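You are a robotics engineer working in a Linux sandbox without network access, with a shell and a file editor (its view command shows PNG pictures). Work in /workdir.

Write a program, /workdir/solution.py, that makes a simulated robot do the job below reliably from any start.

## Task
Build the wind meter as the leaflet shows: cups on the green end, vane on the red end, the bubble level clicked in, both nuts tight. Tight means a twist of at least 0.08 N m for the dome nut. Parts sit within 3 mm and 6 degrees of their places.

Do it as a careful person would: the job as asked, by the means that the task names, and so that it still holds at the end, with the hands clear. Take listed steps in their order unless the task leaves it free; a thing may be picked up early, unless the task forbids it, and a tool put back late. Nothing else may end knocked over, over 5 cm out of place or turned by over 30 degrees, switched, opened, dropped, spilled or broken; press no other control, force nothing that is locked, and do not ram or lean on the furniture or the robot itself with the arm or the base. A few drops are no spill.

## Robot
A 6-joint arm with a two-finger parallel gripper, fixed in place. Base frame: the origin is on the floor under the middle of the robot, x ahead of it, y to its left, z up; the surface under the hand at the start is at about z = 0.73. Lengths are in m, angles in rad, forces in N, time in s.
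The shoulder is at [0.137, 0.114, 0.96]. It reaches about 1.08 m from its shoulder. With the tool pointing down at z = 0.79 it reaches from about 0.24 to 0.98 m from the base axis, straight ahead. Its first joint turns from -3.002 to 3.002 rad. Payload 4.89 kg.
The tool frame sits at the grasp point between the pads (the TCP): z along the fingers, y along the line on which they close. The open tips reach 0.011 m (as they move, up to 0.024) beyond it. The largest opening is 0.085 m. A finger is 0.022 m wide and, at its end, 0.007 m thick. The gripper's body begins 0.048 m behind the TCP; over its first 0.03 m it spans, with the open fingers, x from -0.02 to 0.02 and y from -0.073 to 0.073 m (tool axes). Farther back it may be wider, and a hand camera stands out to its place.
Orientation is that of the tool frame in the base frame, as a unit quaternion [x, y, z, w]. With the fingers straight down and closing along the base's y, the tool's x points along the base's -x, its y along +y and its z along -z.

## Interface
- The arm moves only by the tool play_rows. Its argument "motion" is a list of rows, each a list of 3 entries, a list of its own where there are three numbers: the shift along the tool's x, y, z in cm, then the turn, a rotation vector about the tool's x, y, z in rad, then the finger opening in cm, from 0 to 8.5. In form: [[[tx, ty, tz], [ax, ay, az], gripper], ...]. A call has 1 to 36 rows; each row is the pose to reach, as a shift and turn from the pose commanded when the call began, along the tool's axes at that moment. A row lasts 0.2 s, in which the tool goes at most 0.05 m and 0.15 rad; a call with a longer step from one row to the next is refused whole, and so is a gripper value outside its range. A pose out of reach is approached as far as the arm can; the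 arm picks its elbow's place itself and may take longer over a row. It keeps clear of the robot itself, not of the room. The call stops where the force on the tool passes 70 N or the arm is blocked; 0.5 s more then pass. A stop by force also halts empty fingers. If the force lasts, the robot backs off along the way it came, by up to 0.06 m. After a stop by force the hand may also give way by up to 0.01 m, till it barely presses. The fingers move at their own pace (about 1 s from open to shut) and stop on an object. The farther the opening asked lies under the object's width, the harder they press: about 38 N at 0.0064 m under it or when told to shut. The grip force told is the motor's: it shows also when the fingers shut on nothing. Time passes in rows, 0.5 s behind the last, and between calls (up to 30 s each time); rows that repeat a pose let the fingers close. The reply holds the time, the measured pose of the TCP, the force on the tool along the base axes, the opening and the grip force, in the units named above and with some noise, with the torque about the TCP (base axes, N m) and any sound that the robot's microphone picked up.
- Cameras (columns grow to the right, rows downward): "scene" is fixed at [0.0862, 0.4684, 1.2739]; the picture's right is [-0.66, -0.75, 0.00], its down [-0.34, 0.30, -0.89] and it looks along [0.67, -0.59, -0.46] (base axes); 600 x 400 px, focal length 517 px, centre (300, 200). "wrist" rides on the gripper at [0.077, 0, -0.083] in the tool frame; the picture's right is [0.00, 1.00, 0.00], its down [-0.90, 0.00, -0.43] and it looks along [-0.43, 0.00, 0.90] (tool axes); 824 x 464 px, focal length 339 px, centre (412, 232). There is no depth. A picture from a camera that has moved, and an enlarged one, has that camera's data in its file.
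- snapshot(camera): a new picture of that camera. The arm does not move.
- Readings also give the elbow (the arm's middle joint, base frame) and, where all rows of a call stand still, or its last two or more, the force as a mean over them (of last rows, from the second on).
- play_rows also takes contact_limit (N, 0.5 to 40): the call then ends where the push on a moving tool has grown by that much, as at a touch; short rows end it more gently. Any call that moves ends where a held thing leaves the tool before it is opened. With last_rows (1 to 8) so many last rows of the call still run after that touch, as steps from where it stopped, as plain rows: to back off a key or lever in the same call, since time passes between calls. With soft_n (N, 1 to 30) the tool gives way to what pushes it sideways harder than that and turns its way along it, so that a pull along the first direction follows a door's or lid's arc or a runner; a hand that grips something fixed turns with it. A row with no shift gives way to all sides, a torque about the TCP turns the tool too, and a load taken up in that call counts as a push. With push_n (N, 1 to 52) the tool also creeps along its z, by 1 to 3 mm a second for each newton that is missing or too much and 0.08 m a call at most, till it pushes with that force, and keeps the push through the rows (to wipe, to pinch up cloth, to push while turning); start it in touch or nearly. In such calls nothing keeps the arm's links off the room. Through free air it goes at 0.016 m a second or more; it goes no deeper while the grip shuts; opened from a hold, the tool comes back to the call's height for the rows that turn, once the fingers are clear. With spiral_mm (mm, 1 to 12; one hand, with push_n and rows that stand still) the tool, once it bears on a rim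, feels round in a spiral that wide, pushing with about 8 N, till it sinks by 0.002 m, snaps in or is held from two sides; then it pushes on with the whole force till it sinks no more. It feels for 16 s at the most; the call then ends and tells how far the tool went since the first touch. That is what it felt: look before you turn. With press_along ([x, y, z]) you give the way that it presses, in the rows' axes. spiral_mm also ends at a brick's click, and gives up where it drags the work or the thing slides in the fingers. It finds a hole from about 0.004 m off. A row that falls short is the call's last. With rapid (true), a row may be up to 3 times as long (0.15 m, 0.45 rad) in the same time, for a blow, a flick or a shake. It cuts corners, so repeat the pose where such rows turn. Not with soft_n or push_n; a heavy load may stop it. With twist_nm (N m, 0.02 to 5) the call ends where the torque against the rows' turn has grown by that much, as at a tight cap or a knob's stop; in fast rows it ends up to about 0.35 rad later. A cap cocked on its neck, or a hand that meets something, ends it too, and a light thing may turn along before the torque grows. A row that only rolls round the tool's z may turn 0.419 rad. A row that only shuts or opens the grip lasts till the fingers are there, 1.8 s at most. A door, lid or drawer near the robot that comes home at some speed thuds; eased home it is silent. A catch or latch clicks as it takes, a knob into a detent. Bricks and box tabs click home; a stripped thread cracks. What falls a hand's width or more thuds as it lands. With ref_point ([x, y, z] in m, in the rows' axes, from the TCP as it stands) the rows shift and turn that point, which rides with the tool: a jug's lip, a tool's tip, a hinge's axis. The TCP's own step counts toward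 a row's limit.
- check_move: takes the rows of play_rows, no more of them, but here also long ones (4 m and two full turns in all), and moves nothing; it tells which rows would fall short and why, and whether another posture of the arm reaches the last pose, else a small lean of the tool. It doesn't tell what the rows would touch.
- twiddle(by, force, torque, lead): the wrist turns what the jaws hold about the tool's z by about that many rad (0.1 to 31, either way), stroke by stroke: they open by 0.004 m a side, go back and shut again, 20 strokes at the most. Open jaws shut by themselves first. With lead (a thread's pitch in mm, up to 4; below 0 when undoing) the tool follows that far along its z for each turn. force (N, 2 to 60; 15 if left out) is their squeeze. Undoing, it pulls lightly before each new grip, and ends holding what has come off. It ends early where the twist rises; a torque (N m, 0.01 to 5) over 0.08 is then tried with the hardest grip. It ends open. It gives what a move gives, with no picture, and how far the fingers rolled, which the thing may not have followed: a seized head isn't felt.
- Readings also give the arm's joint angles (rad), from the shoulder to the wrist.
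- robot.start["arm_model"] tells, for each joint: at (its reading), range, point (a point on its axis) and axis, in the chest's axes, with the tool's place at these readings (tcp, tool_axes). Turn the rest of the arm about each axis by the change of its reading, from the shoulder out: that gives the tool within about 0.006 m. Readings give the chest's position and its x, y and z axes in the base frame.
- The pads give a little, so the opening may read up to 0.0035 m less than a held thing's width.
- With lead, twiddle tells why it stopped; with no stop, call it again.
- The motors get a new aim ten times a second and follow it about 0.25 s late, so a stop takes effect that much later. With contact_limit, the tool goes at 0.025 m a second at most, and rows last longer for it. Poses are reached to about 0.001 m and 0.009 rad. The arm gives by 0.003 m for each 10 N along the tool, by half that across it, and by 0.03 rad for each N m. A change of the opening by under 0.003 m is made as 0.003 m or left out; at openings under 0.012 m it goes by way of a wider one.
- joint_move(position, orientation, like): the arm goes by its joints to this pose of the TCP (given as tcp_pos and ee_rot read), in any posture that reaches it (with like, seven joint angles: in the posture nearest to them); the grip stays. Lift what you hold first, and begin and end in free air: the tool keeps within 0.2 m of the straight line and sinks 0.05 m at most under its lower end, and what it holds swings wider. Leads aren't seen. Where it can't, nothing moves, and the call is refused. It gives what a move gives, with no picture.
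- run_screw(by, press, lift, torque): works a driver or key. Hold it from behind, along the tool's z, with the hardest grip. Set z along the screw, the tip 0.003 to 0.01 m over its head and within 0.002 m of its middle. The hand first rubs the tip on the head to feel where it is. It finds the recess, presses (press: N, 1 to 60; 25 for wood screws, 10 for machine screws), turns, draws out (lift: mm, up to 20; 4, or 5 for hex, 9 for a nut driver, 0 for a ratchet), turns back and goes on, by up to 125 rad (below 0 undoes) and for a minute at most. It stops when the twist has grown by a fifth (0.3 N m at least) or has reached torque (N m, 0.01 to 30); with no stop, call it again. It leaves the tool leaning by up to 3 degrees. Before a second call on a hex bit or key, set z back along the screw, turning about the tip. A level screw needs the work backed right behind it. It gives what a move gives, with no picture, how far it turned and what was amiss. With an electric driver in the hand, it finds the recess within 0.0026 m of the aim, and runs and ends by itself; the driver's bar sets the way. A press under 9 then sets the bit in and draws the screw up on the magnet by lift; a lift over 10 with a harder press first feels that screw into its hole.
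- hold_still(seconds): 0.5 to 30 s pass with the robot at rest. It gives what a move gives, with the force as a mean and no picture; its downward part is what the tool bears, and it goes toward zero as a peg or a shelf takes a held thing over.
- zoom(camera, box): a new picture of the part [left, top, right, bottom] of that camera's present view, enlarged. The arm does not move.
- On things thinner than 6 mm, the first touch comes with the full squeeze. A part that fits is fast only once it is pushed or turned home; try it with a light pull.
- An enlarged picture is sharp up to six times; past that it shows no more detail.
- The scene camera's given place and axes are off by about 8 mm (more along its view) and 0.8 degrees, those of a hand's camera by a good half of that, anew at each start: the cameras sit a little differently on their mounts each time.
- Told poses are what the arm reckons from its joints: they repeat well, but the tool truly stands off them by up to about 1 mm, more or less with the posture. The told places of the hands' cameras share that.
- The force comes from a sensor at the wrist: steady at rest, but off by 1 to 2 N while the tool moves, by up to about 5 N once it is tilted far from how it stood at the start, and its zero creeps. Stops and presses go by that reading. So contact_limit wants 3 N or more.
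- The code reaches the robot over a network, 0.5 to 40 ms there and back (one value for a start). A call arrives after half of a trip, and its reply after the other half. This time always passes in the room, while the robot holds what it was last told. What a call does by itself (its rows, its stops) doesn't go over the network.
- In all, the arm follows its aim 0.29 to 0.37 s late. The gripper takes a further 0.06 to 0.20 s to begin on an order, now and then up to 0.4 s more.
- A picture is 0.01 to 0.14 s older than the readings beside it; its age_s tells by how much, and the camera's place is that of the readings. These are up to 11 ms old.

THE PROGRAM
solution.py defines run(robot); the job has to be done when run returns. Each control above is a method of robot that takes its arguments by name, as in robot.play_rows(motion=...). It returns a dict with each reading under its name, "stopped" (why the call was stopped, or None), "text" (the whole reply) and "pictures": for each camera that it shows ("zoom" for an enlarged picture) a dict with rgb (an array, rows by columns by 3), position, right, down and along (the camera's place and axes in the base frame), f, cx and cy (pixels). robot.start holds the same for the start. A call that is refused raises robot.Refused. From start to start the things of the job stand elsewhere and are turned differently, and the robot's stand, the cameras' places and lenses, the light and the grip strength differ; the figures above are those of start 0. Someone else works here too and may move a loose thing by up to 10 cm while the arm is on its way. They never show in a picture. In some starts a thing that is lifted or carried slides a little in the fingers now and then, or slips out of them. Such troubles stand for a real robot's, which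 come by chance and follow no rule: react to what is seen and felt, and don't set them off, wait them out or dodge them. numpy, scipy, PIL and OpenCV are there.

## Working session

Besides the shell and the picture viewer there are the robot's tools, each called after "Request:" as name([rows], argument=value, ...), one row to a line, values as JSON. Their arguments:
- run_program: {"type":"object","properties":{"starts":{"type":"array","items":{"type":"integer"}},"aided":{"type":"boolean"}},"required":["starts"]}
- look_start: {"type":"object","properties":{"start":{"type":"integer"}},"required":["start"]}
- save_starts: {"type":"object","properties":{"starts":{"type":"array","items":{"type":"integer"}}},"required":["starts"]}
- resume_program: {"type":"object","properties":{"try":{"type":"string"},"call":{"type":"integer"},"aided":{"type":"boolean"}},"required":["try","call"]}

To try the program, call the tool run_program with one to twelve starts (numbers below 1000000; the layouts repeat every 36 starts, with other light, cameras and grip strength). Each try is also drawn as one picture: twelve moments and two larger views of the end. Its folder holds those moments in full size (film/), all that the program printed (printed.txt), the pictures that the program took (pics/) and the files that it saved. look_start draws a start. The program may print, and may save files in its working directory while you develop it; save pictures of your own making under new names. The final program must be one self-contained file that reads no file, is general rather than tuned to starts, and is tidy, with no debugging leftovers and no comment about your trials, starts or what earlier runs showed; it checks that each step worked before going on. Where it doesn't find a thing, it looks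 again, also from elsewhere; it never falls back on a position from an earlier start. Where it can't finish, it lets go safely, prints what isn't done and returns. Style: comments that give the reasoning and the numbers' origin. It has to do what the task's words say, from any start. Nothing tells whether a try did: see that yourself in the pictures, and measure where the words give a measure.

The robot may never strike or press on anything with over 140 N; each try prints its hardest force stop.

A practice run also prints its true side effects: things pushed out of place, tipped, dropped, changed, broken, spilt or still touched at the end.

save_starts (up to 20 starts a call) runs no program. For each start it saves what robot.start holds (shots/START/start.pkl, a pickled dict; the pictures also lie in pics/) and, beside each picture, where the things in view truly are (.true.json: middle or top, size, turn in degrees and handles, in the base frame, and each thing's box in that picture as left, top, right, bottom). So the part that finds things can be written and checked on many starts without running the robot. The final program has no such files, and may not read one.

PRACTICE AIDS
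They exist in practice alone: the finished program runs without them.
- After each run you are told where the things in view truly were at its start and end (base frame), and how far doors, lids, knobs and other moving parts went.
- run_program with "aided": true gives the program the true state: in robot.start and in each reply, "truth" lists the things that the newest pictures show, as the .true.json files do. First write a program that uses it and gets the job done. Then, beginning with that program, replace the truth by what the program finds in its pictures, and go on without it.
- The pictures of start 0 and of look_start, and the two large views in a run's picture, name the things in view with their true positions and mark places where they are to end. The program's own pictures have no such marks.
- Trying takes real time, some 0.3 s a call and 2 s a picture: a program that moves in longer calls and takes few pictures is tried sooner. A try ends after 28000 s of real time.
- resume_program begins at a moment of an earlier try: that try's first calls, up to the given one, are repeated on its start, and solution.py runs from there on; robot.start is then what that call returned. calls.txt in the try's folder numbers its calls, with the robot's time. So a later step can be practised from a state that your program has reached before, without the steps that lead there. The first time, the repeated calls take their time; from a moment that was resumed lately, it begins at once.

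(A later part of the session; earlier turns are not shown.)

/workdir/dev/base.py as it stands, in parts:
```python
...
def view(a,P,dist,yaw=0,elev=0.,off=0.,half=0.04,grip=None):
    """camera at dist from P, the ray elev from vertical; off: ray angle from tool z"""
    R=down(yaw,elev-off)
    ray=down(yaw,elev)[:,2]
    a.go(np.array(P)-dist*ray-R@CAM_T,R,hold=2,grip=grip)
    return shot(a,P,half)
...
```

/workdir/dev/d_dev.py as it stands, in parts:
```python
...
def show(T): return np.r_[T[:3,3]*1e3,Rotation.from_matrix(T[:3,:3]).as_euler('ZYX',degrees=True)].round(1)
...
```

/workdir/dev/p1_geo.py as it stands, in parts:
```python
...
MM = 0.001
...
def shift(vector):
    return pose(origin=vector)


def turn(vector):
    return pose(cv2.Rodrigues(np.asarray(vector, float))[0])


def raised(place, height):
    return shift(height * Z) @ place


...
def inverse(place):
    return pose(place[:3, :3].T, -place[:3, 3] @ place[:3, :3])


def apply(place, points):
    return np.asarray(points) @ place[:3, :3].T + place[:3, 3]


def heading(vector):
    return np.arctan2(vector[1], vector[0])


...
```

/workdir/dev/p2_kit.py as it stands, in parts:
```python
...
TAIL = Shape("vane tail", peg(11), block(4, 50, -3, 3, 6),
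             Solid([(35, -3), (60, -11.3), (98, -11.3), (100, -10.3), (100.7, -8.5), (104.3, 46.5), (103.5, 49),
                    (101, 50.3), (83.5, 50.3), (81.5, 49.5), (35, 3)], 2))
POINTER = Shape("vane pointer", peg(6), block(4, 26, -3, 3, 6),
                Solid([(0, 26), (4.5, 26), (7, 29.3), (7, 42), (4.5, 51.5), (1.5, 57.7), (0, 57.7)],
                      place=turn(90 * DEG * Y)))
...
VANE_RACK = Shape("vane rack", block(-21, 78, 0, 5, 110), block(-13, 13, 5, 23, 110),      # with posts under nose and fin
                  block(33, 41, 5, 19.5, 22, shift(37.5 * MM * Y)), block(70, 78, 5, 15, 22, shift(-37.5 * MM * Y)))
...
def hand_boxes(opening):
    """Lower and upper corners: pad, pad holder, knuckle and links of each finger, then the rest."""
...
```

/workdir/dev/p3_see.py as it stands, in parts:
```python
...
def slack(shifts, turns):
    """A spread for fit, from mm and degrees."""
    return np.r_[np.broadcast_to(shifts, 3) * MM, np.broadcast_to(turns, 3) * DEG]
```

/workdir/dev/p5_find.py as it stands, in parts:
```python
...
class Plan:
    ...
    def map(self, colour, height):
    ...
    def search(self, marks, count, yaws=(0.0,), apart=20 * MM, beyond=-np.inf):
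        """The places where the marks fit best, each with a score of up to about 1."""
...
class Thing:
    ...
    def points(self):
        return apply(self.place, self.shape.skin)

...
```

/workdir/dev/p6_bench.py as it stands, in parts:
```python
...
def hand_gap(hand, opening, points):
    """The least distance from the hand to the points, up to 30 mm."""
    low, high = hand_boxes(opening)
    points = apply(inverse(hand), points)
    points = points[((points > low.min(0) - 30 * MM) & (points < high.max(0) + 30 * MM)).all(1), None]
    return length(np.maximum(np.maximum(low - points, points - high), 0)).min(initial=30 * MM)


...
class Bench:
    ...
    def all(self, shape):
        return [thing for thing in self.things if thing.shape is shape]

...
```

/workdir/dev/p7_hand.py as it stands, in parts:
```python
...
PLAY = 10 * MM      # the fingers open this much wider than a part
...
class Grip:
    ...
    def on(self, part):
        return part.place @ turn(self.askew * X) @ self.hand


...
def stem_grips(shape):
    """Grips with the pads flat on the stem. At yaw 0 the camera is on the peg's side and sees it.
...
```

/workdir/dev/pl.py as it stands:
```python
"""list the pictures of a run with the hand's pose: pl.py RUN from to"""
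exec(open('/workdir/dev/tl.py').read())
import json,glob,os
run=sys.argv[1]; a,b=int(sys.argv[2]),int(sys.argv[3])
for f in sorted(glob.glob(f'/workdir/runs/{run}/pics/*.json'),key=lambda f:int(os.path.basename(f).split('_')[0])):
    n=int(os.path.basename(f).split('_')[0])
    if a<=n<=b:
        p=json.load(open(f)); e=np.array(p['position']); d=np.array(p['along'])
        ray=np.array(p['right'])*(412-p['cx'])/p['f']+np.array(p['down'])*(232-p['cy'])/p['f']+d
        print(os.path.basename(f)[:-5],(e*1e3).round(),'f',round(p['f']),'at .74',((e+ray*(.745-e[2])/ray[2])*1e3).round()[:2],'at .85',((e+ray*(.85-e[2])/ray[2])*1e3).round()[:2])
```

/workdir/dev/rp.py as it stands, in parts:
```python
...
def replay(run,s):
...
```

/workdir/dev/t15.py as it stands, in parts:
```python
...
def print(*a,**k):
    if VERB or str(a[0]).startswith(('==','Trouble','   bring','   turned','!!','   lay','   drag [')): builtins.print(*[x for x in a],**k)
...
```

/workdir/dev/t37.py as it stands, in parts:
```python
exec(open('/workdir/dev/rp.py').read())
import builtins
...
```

```bash
cd /workdir/dev; python pl.py 044_start29 100 200 | cut -c1-130; cat tl.py | head -60; cat rp.py
```

```text
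106_zoom [637. -60. 892.] f 1132 at .74 [637. -62.] at .85 [637. -60.]
108_zoom [555. -30. 864.] f 1356 at .74 [639. -63.] at .85 [565. -34.]
110_zoom [ 619. -480. 1110.] f 508 at .74 [ 701. -480.] at .85 [ 678. -480.]
113_zoom [ 619. -200. 1110.] f 508 at .74 [ 701. -200.] at .85 [ 678. -200.]
115_zoom [ 620.   80. 1110.] f 508 at .74 [701.  80.] at .85 [678.  80.]
117_zoom [ 830.   80. 1109.] f 508 at .74 [911.  80.] at .85 [888.  80.]
119_zoom [ 804. -200. 1104.] f 508 at .74 [ 911. -201.] at .85 [ 879. -201.]
121_zoom [ 730. -481. 1074.] f 508 at .74 [ 909. -482.] at .85 [ 852. -481.]
124_zoom [689. -74. 892.] f 1131 at .74 [690. -75.] at .85 [689. -74.]
126_zoom [608. -46. 865.] f 1356 at .74 [692. -76.] at .85 [618. -50.]
131_zoom [615. -94. 845.] f 1131 at .74 [695. -74.] at .85 [611. -95.]
135_zoom [ 817. -313.  987.] f 2024 at .74 [ 819. -317.] at .85 [ 818. -315.]
137_zoom [ 750. -274.  973.] f 1135 at .74 [ 911. -371.] at .85 [ 837. -326.]
147_zoom [892. -88. 909.] f 922 at .74 [926. -99.] at .85 [904. -92.]
149_zoom [ 820. -122.  910.] f 994 at .74 [938. -92.] at .85 [ 863. -111.]
154_zoom [853. -58. 868.] f 666 at .74 [ 941. -109.] at .85 [866. -65.]
158_zoom [ 816.  -84. 1009.] f 2024 at .74 [820. -86.] at .85 [818. -85.]
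160_zoom [ 742.  -65. 1019.] f 664 at .74 [ 959. -125.] at .85 [ 876. -102.]
172_zoom [ 857. -398.  865.] f 942 at .74 [ 942. -459.] at .85 [ 868. -406.]
174_zoom [ 823. -444.  849.] f 1002 at .74 [ 948. -456.] at .85 [ 822. -444.]
180_zoom [ 864. -381.  816.] f 794 at .74 [ 952. -470.] at .85 [ 822. -339.]
183_zoom [ 817. -314.  987.] f 2016 at .74 [ 819. -316.] at .85 [ 818. -315.]
185_zoom [ 726. -262.  945.] f 798 at .74 [1027. -440.] at .85 [ 869. -347.]
195_zoom [701. -20. 901.] f 1392 at .74 [702. -20.] at .85 [702. -20.]
197_zoom [617.   1. 874.] f 1656 at .74 [711. -23.] at .85 [635.  -4.]
import glob,json,pickle,time,sys,os
from PIL import Image
for f in sorted(glob.glob("/workdir/dev/p[1-8]*.py")): exec(compile(open(f).read(),f,'exec'))
np.set_printoptions(precision=4, suppress=True, linewidth=200)
def load(f):
    d=json.load(open(f[:-4]+'.json')); d={k:(np.array(v) if isinstance(v,list) else v) for k,v in d.items()}
    d['rgb']=np.array(Image.open(f).convert('RGB')); return d
COR0=shift(np.array([-2.9213,-0.7908,-0.7435])*MM)@turn(np.array([-13.6588,3.9999,10.2507])*MM)
def zooms(run): return sorted(glob.glob(f'/workdir/runs/{run}/pics/*zoom.png'))
def draw(v,items,crop=True,size=400,gamma=.7):
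    im=(255*(v.rgb/255.)**gamma).astype(np.uint8).copy(); allp=[]
    for sh,T in items:
        uv=v.project(apply(T,v.outline(sh,T,900)[0])); allp.append(uv)
    uv=np.concatenate(allp)
    if len(uv)==0: return np.zeros((size,size,3),np.uint8)
    lo,hi=uv.min(0),uv.max(0); c=(lo+hi)/2; h=(hi-lo).max()/2*1.12+5; k=size/2/h
    M=np.array([[-k,0,size/2+k*c[0]],[0,-k,size/2+k*c[1]]]); im=cv2.warpAffine(im,M,(size,size),flags=cv2.INTER_CUBIC)
    for p in uv@M[:,:2].T+M[:,2]:
        x,y=np.round(p).astype(int)
        if 0<=x<size-1 and 0<=y<size-1: im[y:y+1+(size>380),x:x+1+(size>380)]=(255,0,255)
    return im
def sheet(rows,f='/workdir/pics/m.png'):
    R=[np.hstack([np.pad(i,((0,max(j.shape[0] for j in r)-i.shape[0]),(0,4),(0,0))) for i in r]) for r in rows]
    Image.fromarray(np.vstack([np.pad(r,((0,4),(0,max(j.shape[1] for j in R)-r.shape[1]),(0,0))) for r in R])).save(f)
def grid(tiles,n,f='/workdir/pics/m.png'): sheet([tiles[i:i+n] for i in range(0,len(tiles),n)],f)
def show(T): return np.r_[T[:3,3]*1e3,Rotation.from_matrix(T[:3,:3]).as_euler('ZYX',degrees=True)].round(2)
def sharp(vs,sh,T,sig=.2*MM):
    s=[]
    for v in vs:
        P,W=v.outline(sh,T,700)
        if len(P)<8: continue
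        px=v.pixel_size(T[:3,3]); _,_,off,st=v.steps_across(apply(T,P),W@T[:3,:3].T,8)
        s.append((st**2/(st**2+FAINT**2)*np.exp(-.5*(off/max(.8,sig/px))**2)).max(1).mean())
    return np.mean(s)
def tune(make,dims,sets,sl,steps=(.5,.25,.12)):
    dims=dict(dims); Ts=[T for vs,T in sets]
    def ev(d,refit):
        sh=make(**d); tot=0; out=[]
        for (vs,_),T in zip(sets,Ts):
            if refit: T,_=fit(vs,sh,T,sl,reach=.6*MM)
            out.append(T); tot+=sharp(vs,sh,T)
        return tot/len(sets),out
    for st in steps:
        best,Ts=ev(dims,True)
        for k in dims:
            for sg in (1,-1):
                while True:
                    d=dict(dims);d[k]+=sg*st; s,t=ev(d,REFIT)
                    if s>best+1e-4: best,dims,Ts=s,d,t
                    else: break
    print(make(**dims).name,round(best,3),{k:round(v,2) for k,v in dims.items()},[show(T) for T in Ts][:2]); return dims,Ts
REFIT=True
at=lambda x,y,z=.738,a=0: shift([x,y,z])@turn(a*DEG*Z)
class R_: pass
def start_of(s): return pickle.load(open(f'/workdir/shots/{s}/start.pkl','rb'))
def truth(s):
    out={}
    for c in ('scene','wrist'):
        for t in json.load(open(f'/workdir/shots/{s}/pics/000_{c}.true.json'))['things']: out[(t['name'],tuple(t['centre']))]=t
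    return list(out.values())
"""rebuild a Job's first survey from the pictures of a run"""
exec(open('/workdir/dev/tl.py').read())
import builtins
def tile(*a,**k): pass
def dump_held(*a): pass
def replay(run,s):
    class Rb:
        class Refused(Exception): pass
        start=start_of(s)
    job=Job(Rb()); fs=sorted(zooms(run),key=lambda f:int(os.path.basename(f).split('_')[0])); it=iter(fs)
    def zoom(box=None):
        d=load(next(it)); hand=told_camera(d)@inverse(job.eye.mount); job.arm.place=hand; job.arm.aim=hand.copy(); return View(d,job.eye.correction,hand,.085)
    job.eye.zoom=zoom; job.go=lambda *a,**k: None; job.eye.centre_on_tool=lambda h: None
    job.find_everything()
    job.view=lambda n: (lambda d: View(d,job.eye.correction,told_camera(d)@inverse(job.eye.mount),.085))(load(f'/workdir/runs/{run}/pics/{n:03d}_zoom.png'))
    return job
```

Request:
save_starts(starts=[28,29])

```text
shots/28: start.pkl, pics/000_scene.true.json, pics/000_wrist.true.json
shots/29: start.pkl, pics/000_scene.true.json, pics/000_wrist.true.json
```

```bash
cd /workdir/dev; python pl.py 044_start29 500 600 | cut -c1-130; awk 'NR>=515 && NR<=562' ../runs/044_start29/calls.txt | tr '\n' ';'; echo;  python pl.py 044_start28 480 760 | cut -c1-130 | grep -v "f 508"
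```

```text
503_zoom [ 834.  -36. 1021.] f 884 at .74 [844. -38.] at .85 [840. -37.]
505_zoom [744. -16. 992.] f 928 at .74 [922. -59.] at .85 [846. -41.]
507_zoom [915. 184. 884.] f 628 at .74 [970. 148.] at .85 [928. 175.]
509_zoom [926.  59. 861.] f 684 at .74 [969. 147.] at .85 [930.  67.]
518_zoom [905. 149. 890.] f 593 at .74 [969. 149.] at .85 [922. 149.]
520_zoom [920. 240. 867.] f 947 at .74 [971. 149.] at .85 [927. 228.]
526_zoom [886. 138. 826.] f 724 at .74 [972. 151.] at .85 [860. 134.]
531_zoom [787.  -9. 981.] f 743 at .74 [ 830. -140.] at .85 [811. -82.]
533_zoom [721.   8. 978.] f 904 at .74 [ 880. -155.] at .85 [808. -82.]
535_zoom [704.  40. 893.] f 727 at .74 [ 14379. -11916.] at .85 [ 4651. -3411.]
546_zoom [ 764.  -33. 1018.] f 688 at .74 [820. -40.] at .85 [799. -37.]
548_zoom [692. -71. 982.] f 819 at .74 [894. -11.] at .85 [805. -37.]
550_zoom [ 776. -474.  941.] f 794 at .74 [ 818. -473.] at .85 [ 795. -474.]
552_zoom [ 702. -445.  905.] f 642 at .74 [ 842. -475.] at .85 [ 750. -455.]
557_zoom [ 804. -352.  868.] f 1478 at .74 [ 804. -429.] at .85 [ 804. -364.]
561_zoom [ 813. -341.  979.] f 757 at .74 [ 815. -293.] at .85 [ 814. -314.]
563_zoom [ 814. -416.  978.] f 970 at .74 [ 817. -253.] at .85 [ 816. -326.]
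565_zoom [ 813. -359.  977.] f 1478 at .74 [ 816. -218.] at .85 [ 815. -282.]
573_zoom [ 788. -235. 1014.] f 737 at .74 [ 849. -236.] at .85 [ 825. -236.]
575_zoom [ 710. -252.  977.] f 669 at .74 [ 923. -241.] at .85 [ 827. -246.]
577_zoom [ 823. -399.  904.] f 884 at .74 [ 889. -442.] at .85 [ 846. -414.]
579_zoom [ 757. -427.  863.] f 1063 at .74 [ 905. -445.] at .85 [ 774. -429.]
584_zoom [ 880. -355.  852.] f 1268 at .74 [ 879. -430.] at .85 [ 880. -357.]
587_zoom [ 814. -284.  978.] f 752 at .74 [ 812. -332.] at .85 [ 813. -310.]
589_zoom [ 816. -214.  943.] f 749 at .74 [ 810. -378.] at .85 [ 813. -291.]
591_zoom [ 815. -268.  960.] f 1268 at .74 [ 810. -416.] at .85 [ 813. -344.]
596_zoom [ 814. -285.  978.] f 752 at .74 [ 812. -332.] at .85 [ 813. -311.]
598_zoom [ 817. -214.  944.] f 749 at .74 [ 810. -378.] at .85 [ 814. -292.]
600_zoom [ 496. -481. 1060.] f 508 at .74 [ 698. -481.] at .85 [ 631. -481.]
515 920.0 s play_rows;516 928.7 s play_rows;517 930.8 s play_rows;518 930.8 s zoom;519 933.1 s play_rows;520 933.1 s zoom;521 935.6 s play_rows;522 935.6 s zoom;523 937.0 s play_rows;524 938.2 s play_rows;525 942.6 s play_rows;526 944.1 s play_rows;527 945.2 s play_rows;528 951.6 s play_rows;529 951.6 s zoom;530 954.5 s play_rows;531 954.5 s zoom;532 957.8 s play_rows;533 957.8 s zoom;534 960.1 s play_rows;535 960.1 s zoom;536 965.2 s play_rows;537 966.1 s play_rows;538 968.0 s play_rows;539 970.0 s play_rows;540 970.0 s zoom;541 971.5 s play_rows;542 974.3 s play_rows;543 974.3 s zoom;544 977.9 s play_rows;545 977.9 s zoom;546 980.5 s play_rows;547 980.5 s zoom;548 981.9 s play_rows;549 986.6 s play_rows;550 987.5 s play_rows;551 989.0 s play_rows;552 989.0 s zoom;553 992.3 s play_rows;554 992.3 s zoom;555 996.9 s play_rows;556 996.9 s zoom;557 999.5 s play_rows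;558 999.5 s zoom;559 1002.0 s play_rows;560 1002.0 s zoom;561 1004.4 s play_rows;562 1004.4 s zoom;
493_zoom [906. -45. 984.] f 2016 at .74 [963. -62.] at .85 [938. -55.]
496_zoom [878. -38. 971.] f 1156 at .74 [980. -66.] at .85 [933. -53.]
498_zoom [ 734. -137. 1011.] f 2024 at .74 [ 731. -141.] at .85 [ 733. -140.]
500_zoom [ 666. -184. 1012.] f 980 at .74 [797. -88.] at .85 [ 745. -126.]
509_zoom [733. -38. 898.] f 1038 at .74 [718. -34.] at .85 [728. -37.]
511_zoom [658. -18. 883.] f 1008 at .74 [717. -34.] at .85 [672. -22.]
516_zoom [648. -16. 846.] f 887 at .74 [715. -34.] at .85 [645. -15.]
520_zoom [942. -56. 988.] f 2024 at .74 [947. -54.] at .85 [945. -55.]
522_zoom [1013.  -27.  974.] f 889 at .74 [863. -85.] at .85 [932. -59.]
531_zoom [896. 190. 888.] f 693 at .74 [960. 194.] at .85 [913. 191.]
533_zoom [879. 136. 864.] f 819 at .74 [961. 188.] at .85 [889. 143.]
538_zoom [896. 280. 829.] f 1728 at .74 [940. 228.] at .85 [885. 294.]
545_zoom [ 649. -138.  981.] f 796 at .74 [ 785. -148.] at .85 [ 725. -144.]
547_zoom [654. -60. 958.] f 789 at .74 [ 787. -215.] at .85 [ 722. -139.]
549_zoom [ 618. -150.  893.] f 1746 at .74 [3627.  304.] at .85 [1497.  -17.]
560_zoom [ 748.  -93. 1023.] f 947 at .74 [756. -95.] at .85 [753. -94.]
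562_zoom [661. -64. 993.] f 1054 at .74 [ 815. -116.] at .85 [750. -94.]
565_zoom [874. 115. 917.] f 1046 at .74 [904. 116.] at .85 [886. 115.]
567_zoom [814. 116. 892.] f 983 at .74 [907. 115.] at .85 [841. 116.]
572_zoom [907.  19. 871.] f 1672 at .74 [897.  81.] at .85 [906.  29.]
591_zoom [823.  -3. 896.] f 934 at .74 [871. -10.] at .85 [838.  -5.]
593_zoom [774.   6. 866.] f 907 at .74 [869. -12.] at .85 [786.   4.]
602_zoom [864.  -2. 938.] f 1056 at .74 [872.  -6.] at .85 [867.  -4.]
604_zoom [777. -49. 870.] f 660 at .74 [867. -18.] at .85 [791. -44.]
609_zoom [873. -54. 877.] f 2039 at .74 [868. -52.] at .85 [872. -53.]
616_zoom [ 654. -169.  982.] f 802 at .74 [ 784. -126.] at .85 [ 726. -145.]
618_zoom [630. -96. 959.] f 794 at .74 [ 811. -186.] at .85 [ 722. -141.]
620_zoom [ 589. -144.  894.] f 2024 at .74 [3890.  121.] at .85 [1569.  -65.]
665_zoom [ 661. -182.  981.] f 798 at .74 [ 781. -116.] at .85 [ 727. -145.]
667_zoom [ 624. -113.  957.] f 789 at .74 [ 819. -171.] at .85 [ 722. -143.]
669_zoom [ 597. -150.  893.] f 2039 at .74 [4182.  343.] at .85 [1637.   -7.]
707_zoom [665. 206. 895.] f 2039 at .74 [692. 215.] at .85 [673. 209.]
714_zoom [738. 217. 912.] f 607 at .74 [725. 214.] at .85 [733. 216.]
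716_zoom [664. 300. 874.] f 779 at .74 [727. 215.] at .85 [676. 284.]
721_zoom [663. 206. 867.] f 2016 at .74 [688. 213.] at .85 [666. 207.]
727_zoom [ 650. -152.  981.] f 794 at .74 [ 786. -140.] at .85 [ 725. -145.]
729_zoom [ 680. -234.  999.] f 1001 at .74 [764. -85.] at .85 [ 730. -147.]
731_zoom [ 601. -147.  893.] f 2039 at .74 [4029.  236.] at .85 [1600.  -35.]
742_zoom [ 714.  -88. 1022.] f 971 at .74 [727. -90.] at .85 [722. -89.]
744_zoom [ 623. -112.  983.] f 889 at .74 [814. -78.] at .85 [730. -93.]
746_zoom [829. 114. 919.] f 1077 at .74 [841. 116.] at .85 [834. 115.]
748_zoom [752. 117. 890.] f 977 at .74 [843. 114.] at .85 [777. 116.]
753_zoom [846.  20. 871.] f 1662 at .74 [836.  81.] at .85 [844.  30.]
757_zoom [ 752. -124. 1001.] f 802 at .74 [ 720. -149.] at .85 [ 733. -139.]
759_zoom [ 813.  -81. 1000.] f 1012 at .74 [ 681. -176.] at .85 [ 735. -137.]
```

```bash
cd /workdir/dev; cat > t43.py <<'E'
import sys,cv2,numpy as np
from PIL import Image
run=sys.argv[1]; ims=[]
for n in sys.argv[2:]:
    im=np.array(Image.open(f'/workdir/runs/{run}/pics/{int(n):03d}_zoom.png').convert('RGB'))
    k=min(420/im.shape[1],380/im.shape[0]); im=cv2.resize(im,None,fx=k,fy=k,interpolation=cv2.INTER_AREA)
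    im=(255*(im/255.)**.7).astype(np.uint8)[::-1,::-1].copy()
    t=np.zeros((384,424,3),np.uint8); t[:im.shape[0],:im.shape[1]]=im; cv2.putText(t,n,(4,20),0,.7,(255,0,255),2); ims.append(t)
while len(ims)%4: ims.append(np.zeros_like(ims[0]))
Image.fromarray(np.vstack([np.hstack(ims[i:i+4]) for i in range(0,len(ims),4)])).save('/workdir/pics/m.png')
E
python t43.py 044_start29 565 573 575 577 579 584 587 589 591 596 598 600; python pl.py 044_start28 760 1140 | cut -c1-130 | grep -v "f 508" | head -60
```

```text
761_zoom [ 766. -114.  998.] f 1662 at .74 [ 661. -187.] at .85 [ 705. -157.]
768_zoom [ 676. -163. 1022.] f 920 at .74 [ 690. -168.] at .85 [ 684. -166.]
770_zoom [638. -92. 993.] f 1054 at .74 [ 733. -228.] at .85 [ 693. -170.]
773_zoom [ 805. -360.  926.] f 587 at .74 [ 877. -405.] at .85 [ 835. -379.]
775_zoom [ 738. -390.  926.] f 855 at .74 [ 888. -407.] at .85 [ 801. -397.]
780_zoom [ 862. -290.  868.] f 1656 at .74 [ 862. -353.] at .85 [ 862. -299.]
783_zoom [968. -45. 979.] f 806 at .74 [934. -59.] at .85 [949. -53.]
785_zoom [958.  47. 979.] f 1019 at .74 [935. -98.] at .85 [945. -33.]
787_zoom [988. -44. 976.] f 1653 at .74 [873. -72.] at .85 [925. -59.]
794_zoom [ 858.  -46. 1014.] f 819 at .74 [878. -91.] at .85 [870. -74.]
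796_zoom [852.  34. 978.] f 836 at .74 [ 904. -163.] at .85 [880. -74.]
798_zoom [ 858. -330.  891.] f 1015 at .74 [ 941. -376.] at .85 [ 881. -343.]
800_zoom [ 814. -374.  864.] f 1174 at .74 [ 947. -379.] at .85 [ 829. -375.]
805_zoom [ 918. -278.  836.] f 1318 at .74 [ 940. -359.] at .85 [ 914. -266.]
808_zoom [878. -70. 966.] f 780 at .74 [969. -47.] at .85 [926. -58.]
811_zoom [ 870. -123.  944.] f 798 at .74 [979. -18.] at .85 [922. -73.]
813_zoom [890. -88. 943.] f 1322 at .74 [1045.    4.] at .85 [963. -45.]
818_zoom [879. -72. 966.] f 786 at .74 [969. -47.] at .85 [927. -59.]
820_zoom [ 873. -124.  945.] f 798 at .74 [979. -17.] at .85 [923. -73.]
822_zoom [889. -88. 943.] f 1322 at .74 [1046.    3.] at .85 [963. -46.]
855_zoom [836. 171. 932.] f 646 at .74 [825. 153.] at .85 [831. 163.]
857_zoom [684. 155. 918.] f 909 at .74 [820. 160.] at .85 [738. 157.]
859_zoom [807. 250. 927.] f 650 at .74 [832. 254.] at .85 [817. 252.]
861_zoom [716. 238. 930.] f 947 at .74 [831. 255.] at .85 [766. 245.]
863_zoom [859. 112. 994.] f 708 at .74 [845.  90.] at .85 [851.  99.]
865_zoom [856. 200. 924.] f 584 at .74 [849.  71.] at .85 [853. 147.]
892_zoom [781. 229. 927.] f 646 at .74 [805. 232.] at .85 [791. 230.]
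894_zoom [743. 328. 885.] f 738 at .74 [807. 244.] at .85 [759. 307.]
896_zoom [832.  60. 951.] f 568 at .74 [862.  38.] at .85 [847.  49.]
898_zoom [727. -17. 942.] f 709 at .74 [869.  44.] at .85 [793.  11.]
901_zoom [961.  82. 926.] f 1140 at .74 [860.  59.] at .85 [919.  72.]
927_zoom [857. 163. 994.] f 708 at .74 [843. 140.] at .85 [849. 150.]
929_zoom [753. 147. 973.] f 702 at .74 [854. 150.] at .85 [807. 149.]
932_zoom [803. 219. 991.] f 715 at .74 [841. 202.] at .85 [825. 209.]
934_zoom [697. 189. 940.] f 708 at .74 [850. 203.] at .85 [768. 195.]
936_zoom [865.  67. 952.] f 568 at .74 [879.  33.] at .85 [872.  50.]
938_zoom [781.  47. 972.] f 702 at .74 [883.  36.] at .85 [836.  41.]
940_zoom [984.  51. 927.] f 1174 at .74 [879.  40.] at .85 [940.  47.]
967_zoom [865.  68. 952.] f 570 at .74 [879.  34.] at .85 [872.  51.]
969_zoom [782.  48. 973.] f 704 at .74 [883.  35.] at .85 [836.  41.]
971_zoom [988.  50. 964.] f 1210 at .74 [884.  35.] at .85 [934.  42.]
998_zoom [865.  66. 952.] f 569 at .74 [879.  31.] at .85 [872.  49.]
1000_zoom [782.  46. 972.] f 699 at .74 [882.  34.] at .85 [836.  39.]
1002_zoom [730. 278. 929.] f 655 at .74 [710. 274.] at .85 [721. 276.]
1004_zoom [593. 250. 930.] f 942 at .74 [707. 274.] at .85 [642. 260.]
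1006_zoom [766. 187. 972.] f 702 at .74 [854. 138.] at .85 [813. 161.]
1008_zoom [705. 139. 941.] f 705 at .74 [859. 140.] at .85 [777. 139.]
1035_zoom [837.  75. 952.] f 568 at .74 [870.  91.] at .85 [853.  83.]
1037_zoom [813.   5. 924.] f 584 at .74 [883. 112.] at .85 [842.  49.]
1040_zoom [978.  13. 909.] f 1083 at .74 [871.  74.] at .85 [940.  35.]
1044_zoom [975. 108. 922.] f 879 at .74 [876.  81.] at .85 [935.  97.]
1070_zoom [879.  92. 995.] f 711 at .74 [866. 116.] at .85 [871. 106.]
1072_zoom [820.  25. 973.] f 702 at .74 [874. 110.] at .85 [849.  71.]
1074_zoom [658.  93. 851.] f 1336 at .74 [869.  78.] at .85 [660.  93.]
1076_zoom [679. -13. 852.] f 1498 at .74 [873.  80.] at .85 [682. -11.]
1103_zoom [838.  75. 952.] f 568 at .74 [869.  91.] at .85 [853.  83.]
1105_zoom [812.   5. 924.] f 584 at .74 [882. 112.] at .85 [841.  50.]
1107_zoom [892.  37. 933.] f 624 at .74 [919.  34.] at .85 [904.  36.]
1109_zoom [766.  51. 986.] f 1140 at .74 [922.  33.] at .85 [854.  41.]
1111_zoom [839. 204. 994.] f 708 at .74 [825. 179.] at .85 [831. 189.]
```

View /workdir/pics/m.png

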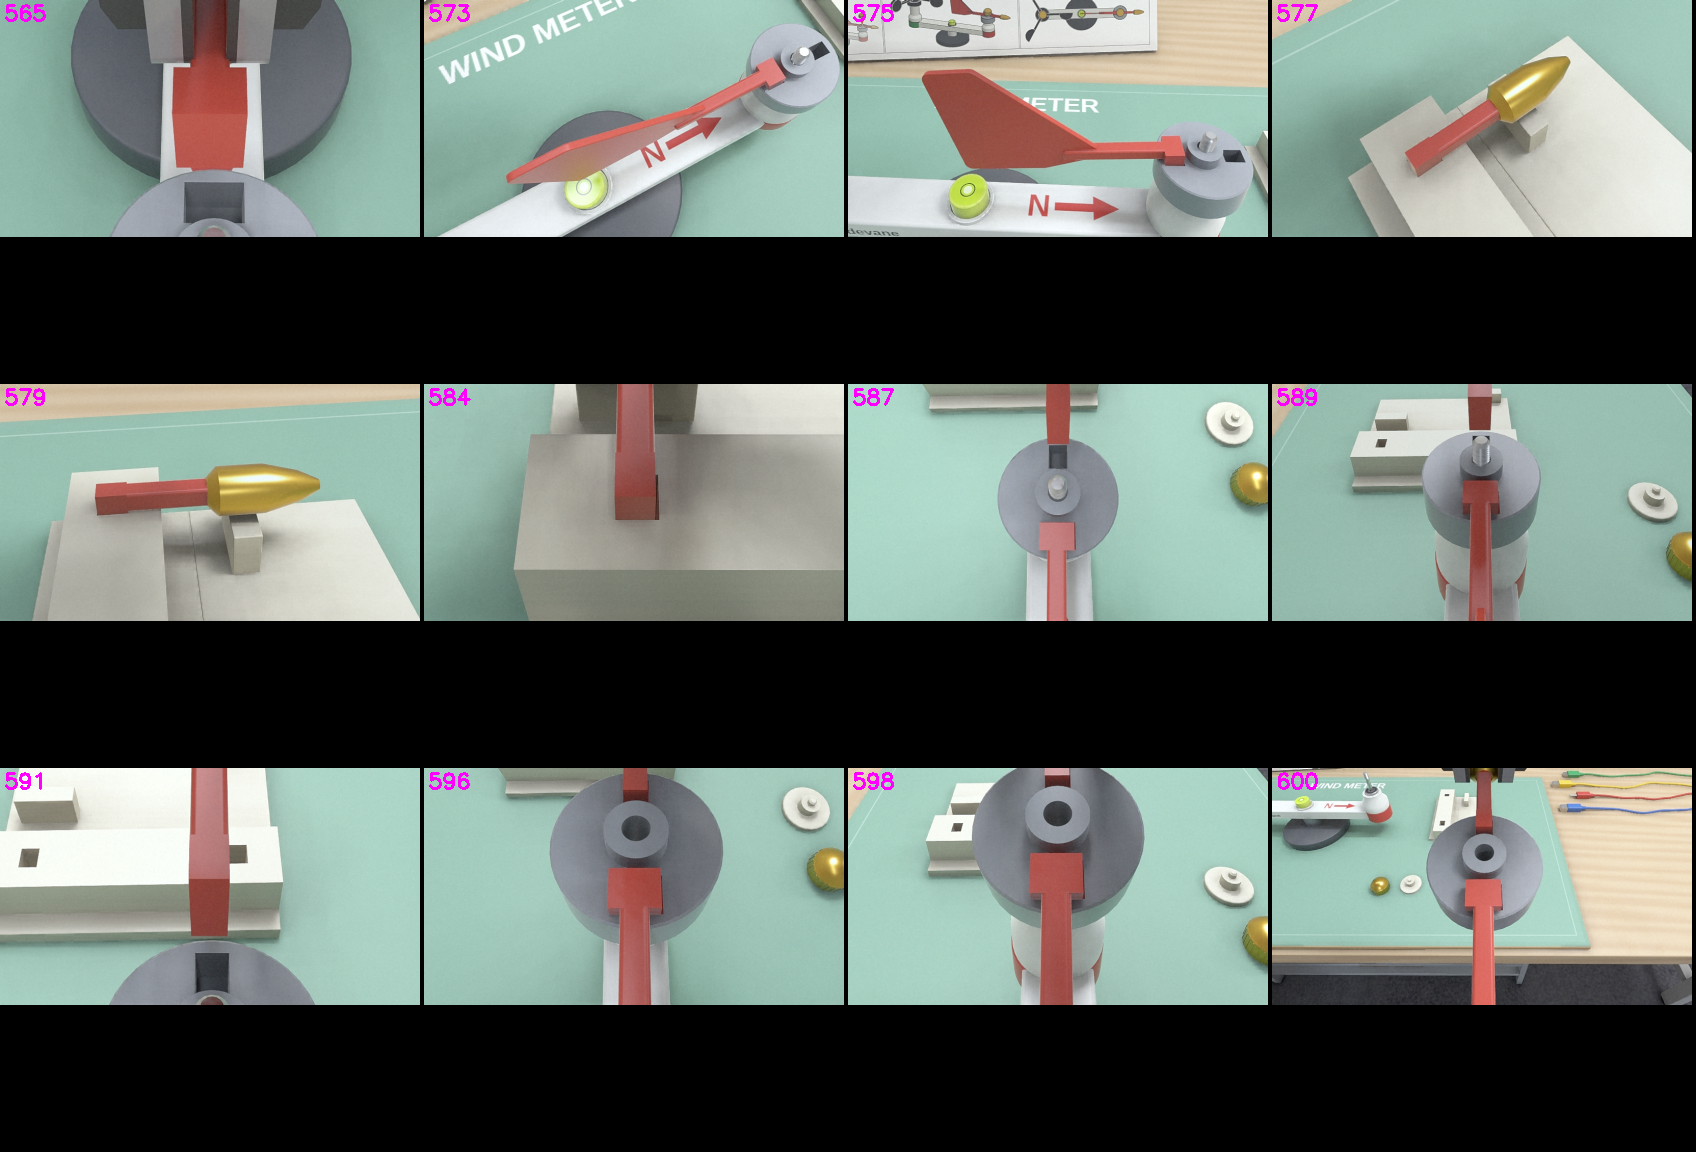

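```bash
cd /workdir/dev; cat t37.py; cat > t44.py <<'E'
exec(open('/workdir/dev/rp.py').read())
run,s,a,b,g=sys.argv[1],*map(int,sys.argv[2:6])
job=replay(run,s)
part=job.all(POINTER)[0]; vs=[job.view(a),job.view(b)]
place=shift(part.place[:3,3])@turn(heading(part.place[:3,0])*Z)
part.place,met=search(vs,POINTER,place,slack(4,[.3,1,4]))
rack=job.all(VANE_RACK)[0]
print('pointer',show(part.place),met,'rack',show(rack.place),'in rack',show(inverse(rack.place)@part.place))
print('tail in rack',show(inverse(rack.place)@job.all(TAIL)[0].place))
print('grip',show(inverse(part.place)@job.view(g).hand))
for gr in stem_grips(POINTER)[:2]:
    h=gr.on(part); print(show(gr.hand),[round(hand_gap(raised(h,d*MM),gr.width+PLAY,rack.points)/MM,2) for d in (0,.5,1,1.5,2,3)])
    low,high=hand_boxes(gr.width+PLAY); p=apply(inverse(raised(h,.5*MM)),rack.points); ins=((p[:,None]>=low)&(p[:,None]<=high)).all(2).any(1)
    print(apply(inverse(rack.place),rack.points[ins])[:6]/MM)
E
python t44.py 044_start29 29 577 579 584 | tail -22 > /tmp/b1.txt & python t44.py 044_start28 28 798 800 805 | tail -22; wait; cat /tmp/b1.txt
```

```text
exec(open('/workdir/dev/rp.py').read())
import builtins
for run in sys.argv[1:]:
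    s=int(run.split('start')[1])
    class Rb:
        start=start_of(s)
    job=Job(Rb()); it=iter(sorted(zooms(run),key=lambda f:int(os.path.basename(f).split('_')[0])))
    def zoom(box=None):
        d=load(next(it)); hand=told_camera(d)@inverse(job.eye.mount); job.arm.place=hand; job.arm.aim=hand.copy(); return View(d,job.eye.correction,hand,.085)
    job.eye.zoom=zoom; job.go=lambda *a,**k: None
    job.take_stock(job.first_survey()); builtins.print(run,len(job.loose),show(inverse(job.mat)@job.all(LEAFLET)[0].place)[[0,1,3]],[round(t.score,2) for t in job.things[:4]])
    pickle.dump((job.eye.correction,job.mat,[(t.shape.name,t.place) for t in job.things if t.shape not in (BEARING_STAND,LOGGER)]),open(f'/tmp/k{s}.pkl','wb'))
   stock 23 []
   calibration [ 1.18  3.86 -3.8  -0.17 -0.38 -0.33] 0.06
   stock 23 []
pointer [ 937.1  -351.15  764.21  -90.09   -0.09   -0.09] 0.5989581239206702 rack [ 899.62 -351.09  738.04  -89.62    0.      0.  ] in rack [ 0.31 37.48 26.17 -0.47 -0.09 -0.09]
tail in rack [ -0.1  -37.28  26.44  -0.19  -0.    -0.  ]
grip [ 27.91  -6.48  22.05 174.71  19.23 164.2 ]
[ 13.     0.    21.91 180.     0.   180.  ] [np.float64(0.81), np.float64(1.31), np.float64(1.81), np.float64(2.31), np.float64(2.81), np.float64(3.81)]
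[]
[ 13.     0.    21.91  -0.     0.   180.  ] [np.float64(0.81), np.float64(1.31), np.float64(1.81), np.float64(2.31), np.float64(2.81), np.float64(3.81)]
[]
   stock 23 [('bubble le', np.float64(0.45))]
   calibration [ 0.11 -5.72  7.29 -0.34  0.43 -0.17] 0.07
   stock 23 [('bubble le', np.float64(0.45))]
pointer [ 879.58 -413.4   763.38  -89.98   -0.11   -0.21] 0.578284606925406 rack [ 841.77 -413.84  738.02  -89.74    0.      0.  ] in rack [-0.27 37.81 25.37 -0.24 -0.11 -0.21]
tail in rack [ -0.15 -37.46  26.45   0.07  -0.    -0.  ]
grip [ 31.58   0.68  21.34 179.9   10.07 179.8 ]
[ 13.     0.    21.91 180.     0.   180.  ] [np.float64(0.0), np.float64(0.49), np.float64(0.99), np.float64(1.49), np.float64(1.99), np.float64(2.99)]
[]
[ 13.     0.    21.91  -0.     0.   180.  ] [np.float64(0.0), np.float64(0.49), np.float64(0.99), np.float64(1.49), np.float64(1.99), np.float64(2.99)]
[]
```

```bash
cd /workdir/dev; cat p2_kit.py | sed -n 20,127p; python t43.py 044_start28 609 616 618 620 665 669 707 721 805 808 813 818 822 855 863 865
```

```text
def sensor(name):
    return Shape(name, Solid([(BORE, 0), (13.5, 0), (13.5, 8.5), (BORE, 8.5)], rings=[(13.5, 6.9)]))


def housing(name, top):
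    return Shape(name, Solid([(15, 0), (19, 0), (19, 13), (13.5, 21), (13.5, top - 0.8), (12.7, top),
                              (10.3, top), (9.8, top - 0.6), (9.8, top - 3), (BORE, top - 3),
                              (BORE, 12), (15, 12)], rings=[(10.1, top)]))


def hub(name, sockets):
    """Each socket is given by its direction in degrees and its width."""
    mouths = [apply(turn(angle * DEG * Z) @ shift([SOCKET_RADIUS, 0, HUB_FACE]),
                    np.array([(-1, -1, 0), (1, -1, 0), (1, 1, 0), (-1, 1, 0)]) * (8.6, width, 0) * MM / 2)
              for angle, width in sockets]
    return Shape(name, Solid([(BORE, 0), (21, 0), (21, 15.4), (20.4, 16), (7.5, 16), (7.5, 22), (BORE, 22)],
                             rings=[(20.7, 15.7)], squares=mouths))


def peg(width):
    return Solid([(-2.8, -14.4), (2.8, -14.4), (4, -13.2), (4, 3), (-4, 3), (-4, -13.2)], width)


def shaft(top, place=SAME):
    """Its top 25 mm, on which only the tip's flat and the end of the thread show as rings."""
    solid = Solid([(0, top - 25), (3, top - 25), (3, top - 2), (2, top), (0, top)], place=place)
    solid.rings = np.array([(2, top), (3, top - 9.5)]) * MM
    return solid


LEVEL = Shape("bubble level", Solid([(0, 0), (9.9, 0), (9.9, 11.3), (9.2, 12), (0, 12)],
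                                    rings=[(3.95, 12), (3.55, 12), (2.3, 12)]))
SPEED_SENSOR = sensor("speed sensor")
DIRECTION_SENSOR = sensor("direction sensor")
TALL_HOUSING = housing("tall housing", 50)
SHORT_HOUSING = housing("short housing", 28)
SEAL_RINGS = [(7.9, 6), (5.05, 6)]
BEARING = Shape("ball bearing", Solid([(BORE, 0), (9.4, 0), (9.4, 5.6), (8.9, 6), (BORE, 6)], rings=SEAL_RINGS))
CUP_HUB = hub("cup hub", [(0, 8.6), (120, 8.6), (240, 8.6)])
VANE_HUB = hub("vane hub", [(0, 6.6), (180, 11.6)])
NUT = Shape("dome nut", Solid([(3, 0), (12, 0), (12, 10.7)] + arc(13.2, 4.8, 29, 90) + [(0, 12), (3, 12)]))
CUP = Shape("wind cup", peg(8), block(4, 37, -2.8, 2.8, 5.6),
            Solid(arc(20, 0, -90, 0) + arc(18.7, 0, 0, -90), place=shift(BOWL) @ turn(-90 * DEG * X)))
TAIL = Shape("vane tail", peg(11), block(4, 50, -3, 3, 6),
             Solid([(35, -3), (60, -11.3), (98, -11.3), (100, -10.3), (100.7, -8.5), (104.3, 46.5), (103.5, 49),
                    (101, 50.3), (83.5, 50.3), (81.5, 49.5), (35, 3)], 2))
POINTER = Shape("vane pointer", peg(6), block(4, 26, -3, 3, 6),
                Solid([(0, 26), (4.5, 26), (7, 29.3), (7, 42), (4.5, 51.5), (1.5, 57.7), (0, 57.7)],
                      place=turn(90 * DEG * Y)))

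HUBS = (CUP_HUB, VANE_HUB)
PEGGED = (CUP, TAIL, POINTER)
BULK = {CUP: BOWL, TAIL: np.array([80, 0, 17]) * MM, POINTER: np.array([36, 0, 0]) * MM}    # bowl, fin and nose
PARTS = [LEVEL, SPEED_SENSOR, DIRECTION_SENSOR, TALL_HOUSING, SHORT_HOUSING, BEARING, BEARING,
         CUP_HUB, VANE_HUB, CUP, CUP, CUP, TAIL, POINTER, NUT, NUT]

# The cross arm has its origin under the middle of its foot and x toward the red end.
GREEN, RED = shift(-HALF_SPAN * X), shift(HALF_SPAN * X)
SEAT = Solid([(10.5, 50), (12.3, 50), (12.3, 53.8), (10.5, 53.8)])
CROSS_ARM = Shape("cross arm", drum(50, 0, 13), drum(13, 13, 36.5), block(-115, 115, 36.5, 50, 28), SEAT,
                  drum(19.1, 33.5, 50.4, GREEN), drum(3, 50.4, 110.6, GREEN), shaft(135.6, GREEN),
                  drum(19.1, 33.5, 50.4, RED), drum(3, 50.4, 88.6, RED), shaft(113.6, RED))
SHAFT_TIP = Shape("shaft", shaft(0))

# What holds the parts at the start. A rack has its origin on the mat under a socket of its
# rail, with x the way the stems point.
BEARING_STAND = Shape("bearing stand", drum(14.5, 0, 3.5), drum(5.5, 3.5, 11))
CUP_RACK = Shape("cup rack", block(-21, 70, 0, 5, 156), block(-13, 13, 5, 23, 156))
VANE_RACK = Shape("vane rack", block(-21, 78, 0, 5, 110), block(-13, 13, 5, 23, 110),      # with posts under nose and fin
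                  block(33, 41, 5, 19.5, 22, shift(37.5 * MM * Y)), block(70, 78, 5, 15, 22, shift(-37.5 * MM * Y)))
# An A3 board that leans back by 28 degrees; taking it as steeper errs on the safe side.
LEAFLET = Shape("leaflet", block(0, 3, 0, 305, 425, turn(25 * DEG * Y)), spacing=8 * MM)
# A weather logger with a small wind meter on top stands behind the mat; this is its room in the mat's frame.
LOGGER = Shape("logger", block(240, 480, 0, 130, 370, shift(-615 * MM * Y)),
               drum(70, 130, 205, shift(np.array([285, -470, 0]) * MM)), spacing=12 * MM)
FIXTURES = [CROSS_ARM, CUP_RACK, VANE_RACK, LEAFLET]
MAT_TOP, TABLE_TOP = 0.738, 0.730   # the kit lies on a green mat, 8 mm thick and 0.36 by 0.82 m
MAT_HALF = np.array([0.18, 0.41])


# ----------------------------------------------------------------------------------------
# The hand, as boxes in the tool frame (mm), from the robot's data and its pictures
# ----------------------------------------------------------------------------------------

PAD_HALF = 11 * MM


def tip_reach(opening):
    """How far the tips stand beyond the TCP. They swing on 57 mm links, from 24 mm to 11 mm."""
    return 11 * MM + 57 * MM * (np.sqrt(1 - (opening / 2 / (57 * MM) - 0.103) ** 2) - 0.767)


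def hand_boxes(opening):
    """Lower and upper corners: pad, pad holder, knuckle and links of each finger, then the rest."""
    side, tip = opening / 2 / MM, tip_reach(opening) / MM
    finger = [((-11, side, tip - 38), (11, side + 7, tip)),
              ((-8, side + 7, tip - 38), (8, side + 14, tip - 3)),
              ((-14, side, tip - 58), (14, side + 32, tip - 36)),
              ((-20, min(side, 12 + side / 3), -48), (20, min(side + 48, 73), tip - 50))]
    mirrored = [((a[0], -b[1], a[2]), (b[0], -a[1], b[2])) for a, b in finger]
    rest = [((-20, -73, -95), (20, 73, -48)), ((-40, -42, -190), (40, 42, -92)),
            ((-56, -20, -128), (-30, 20, -78)), ((38, -16, -128), (100, 16, -80)),
            ((-65, -65, -305), (65, 65, -180))]
    return np.array(finger + mirrored + rest).transpose(1, 0, 2) * MM
```

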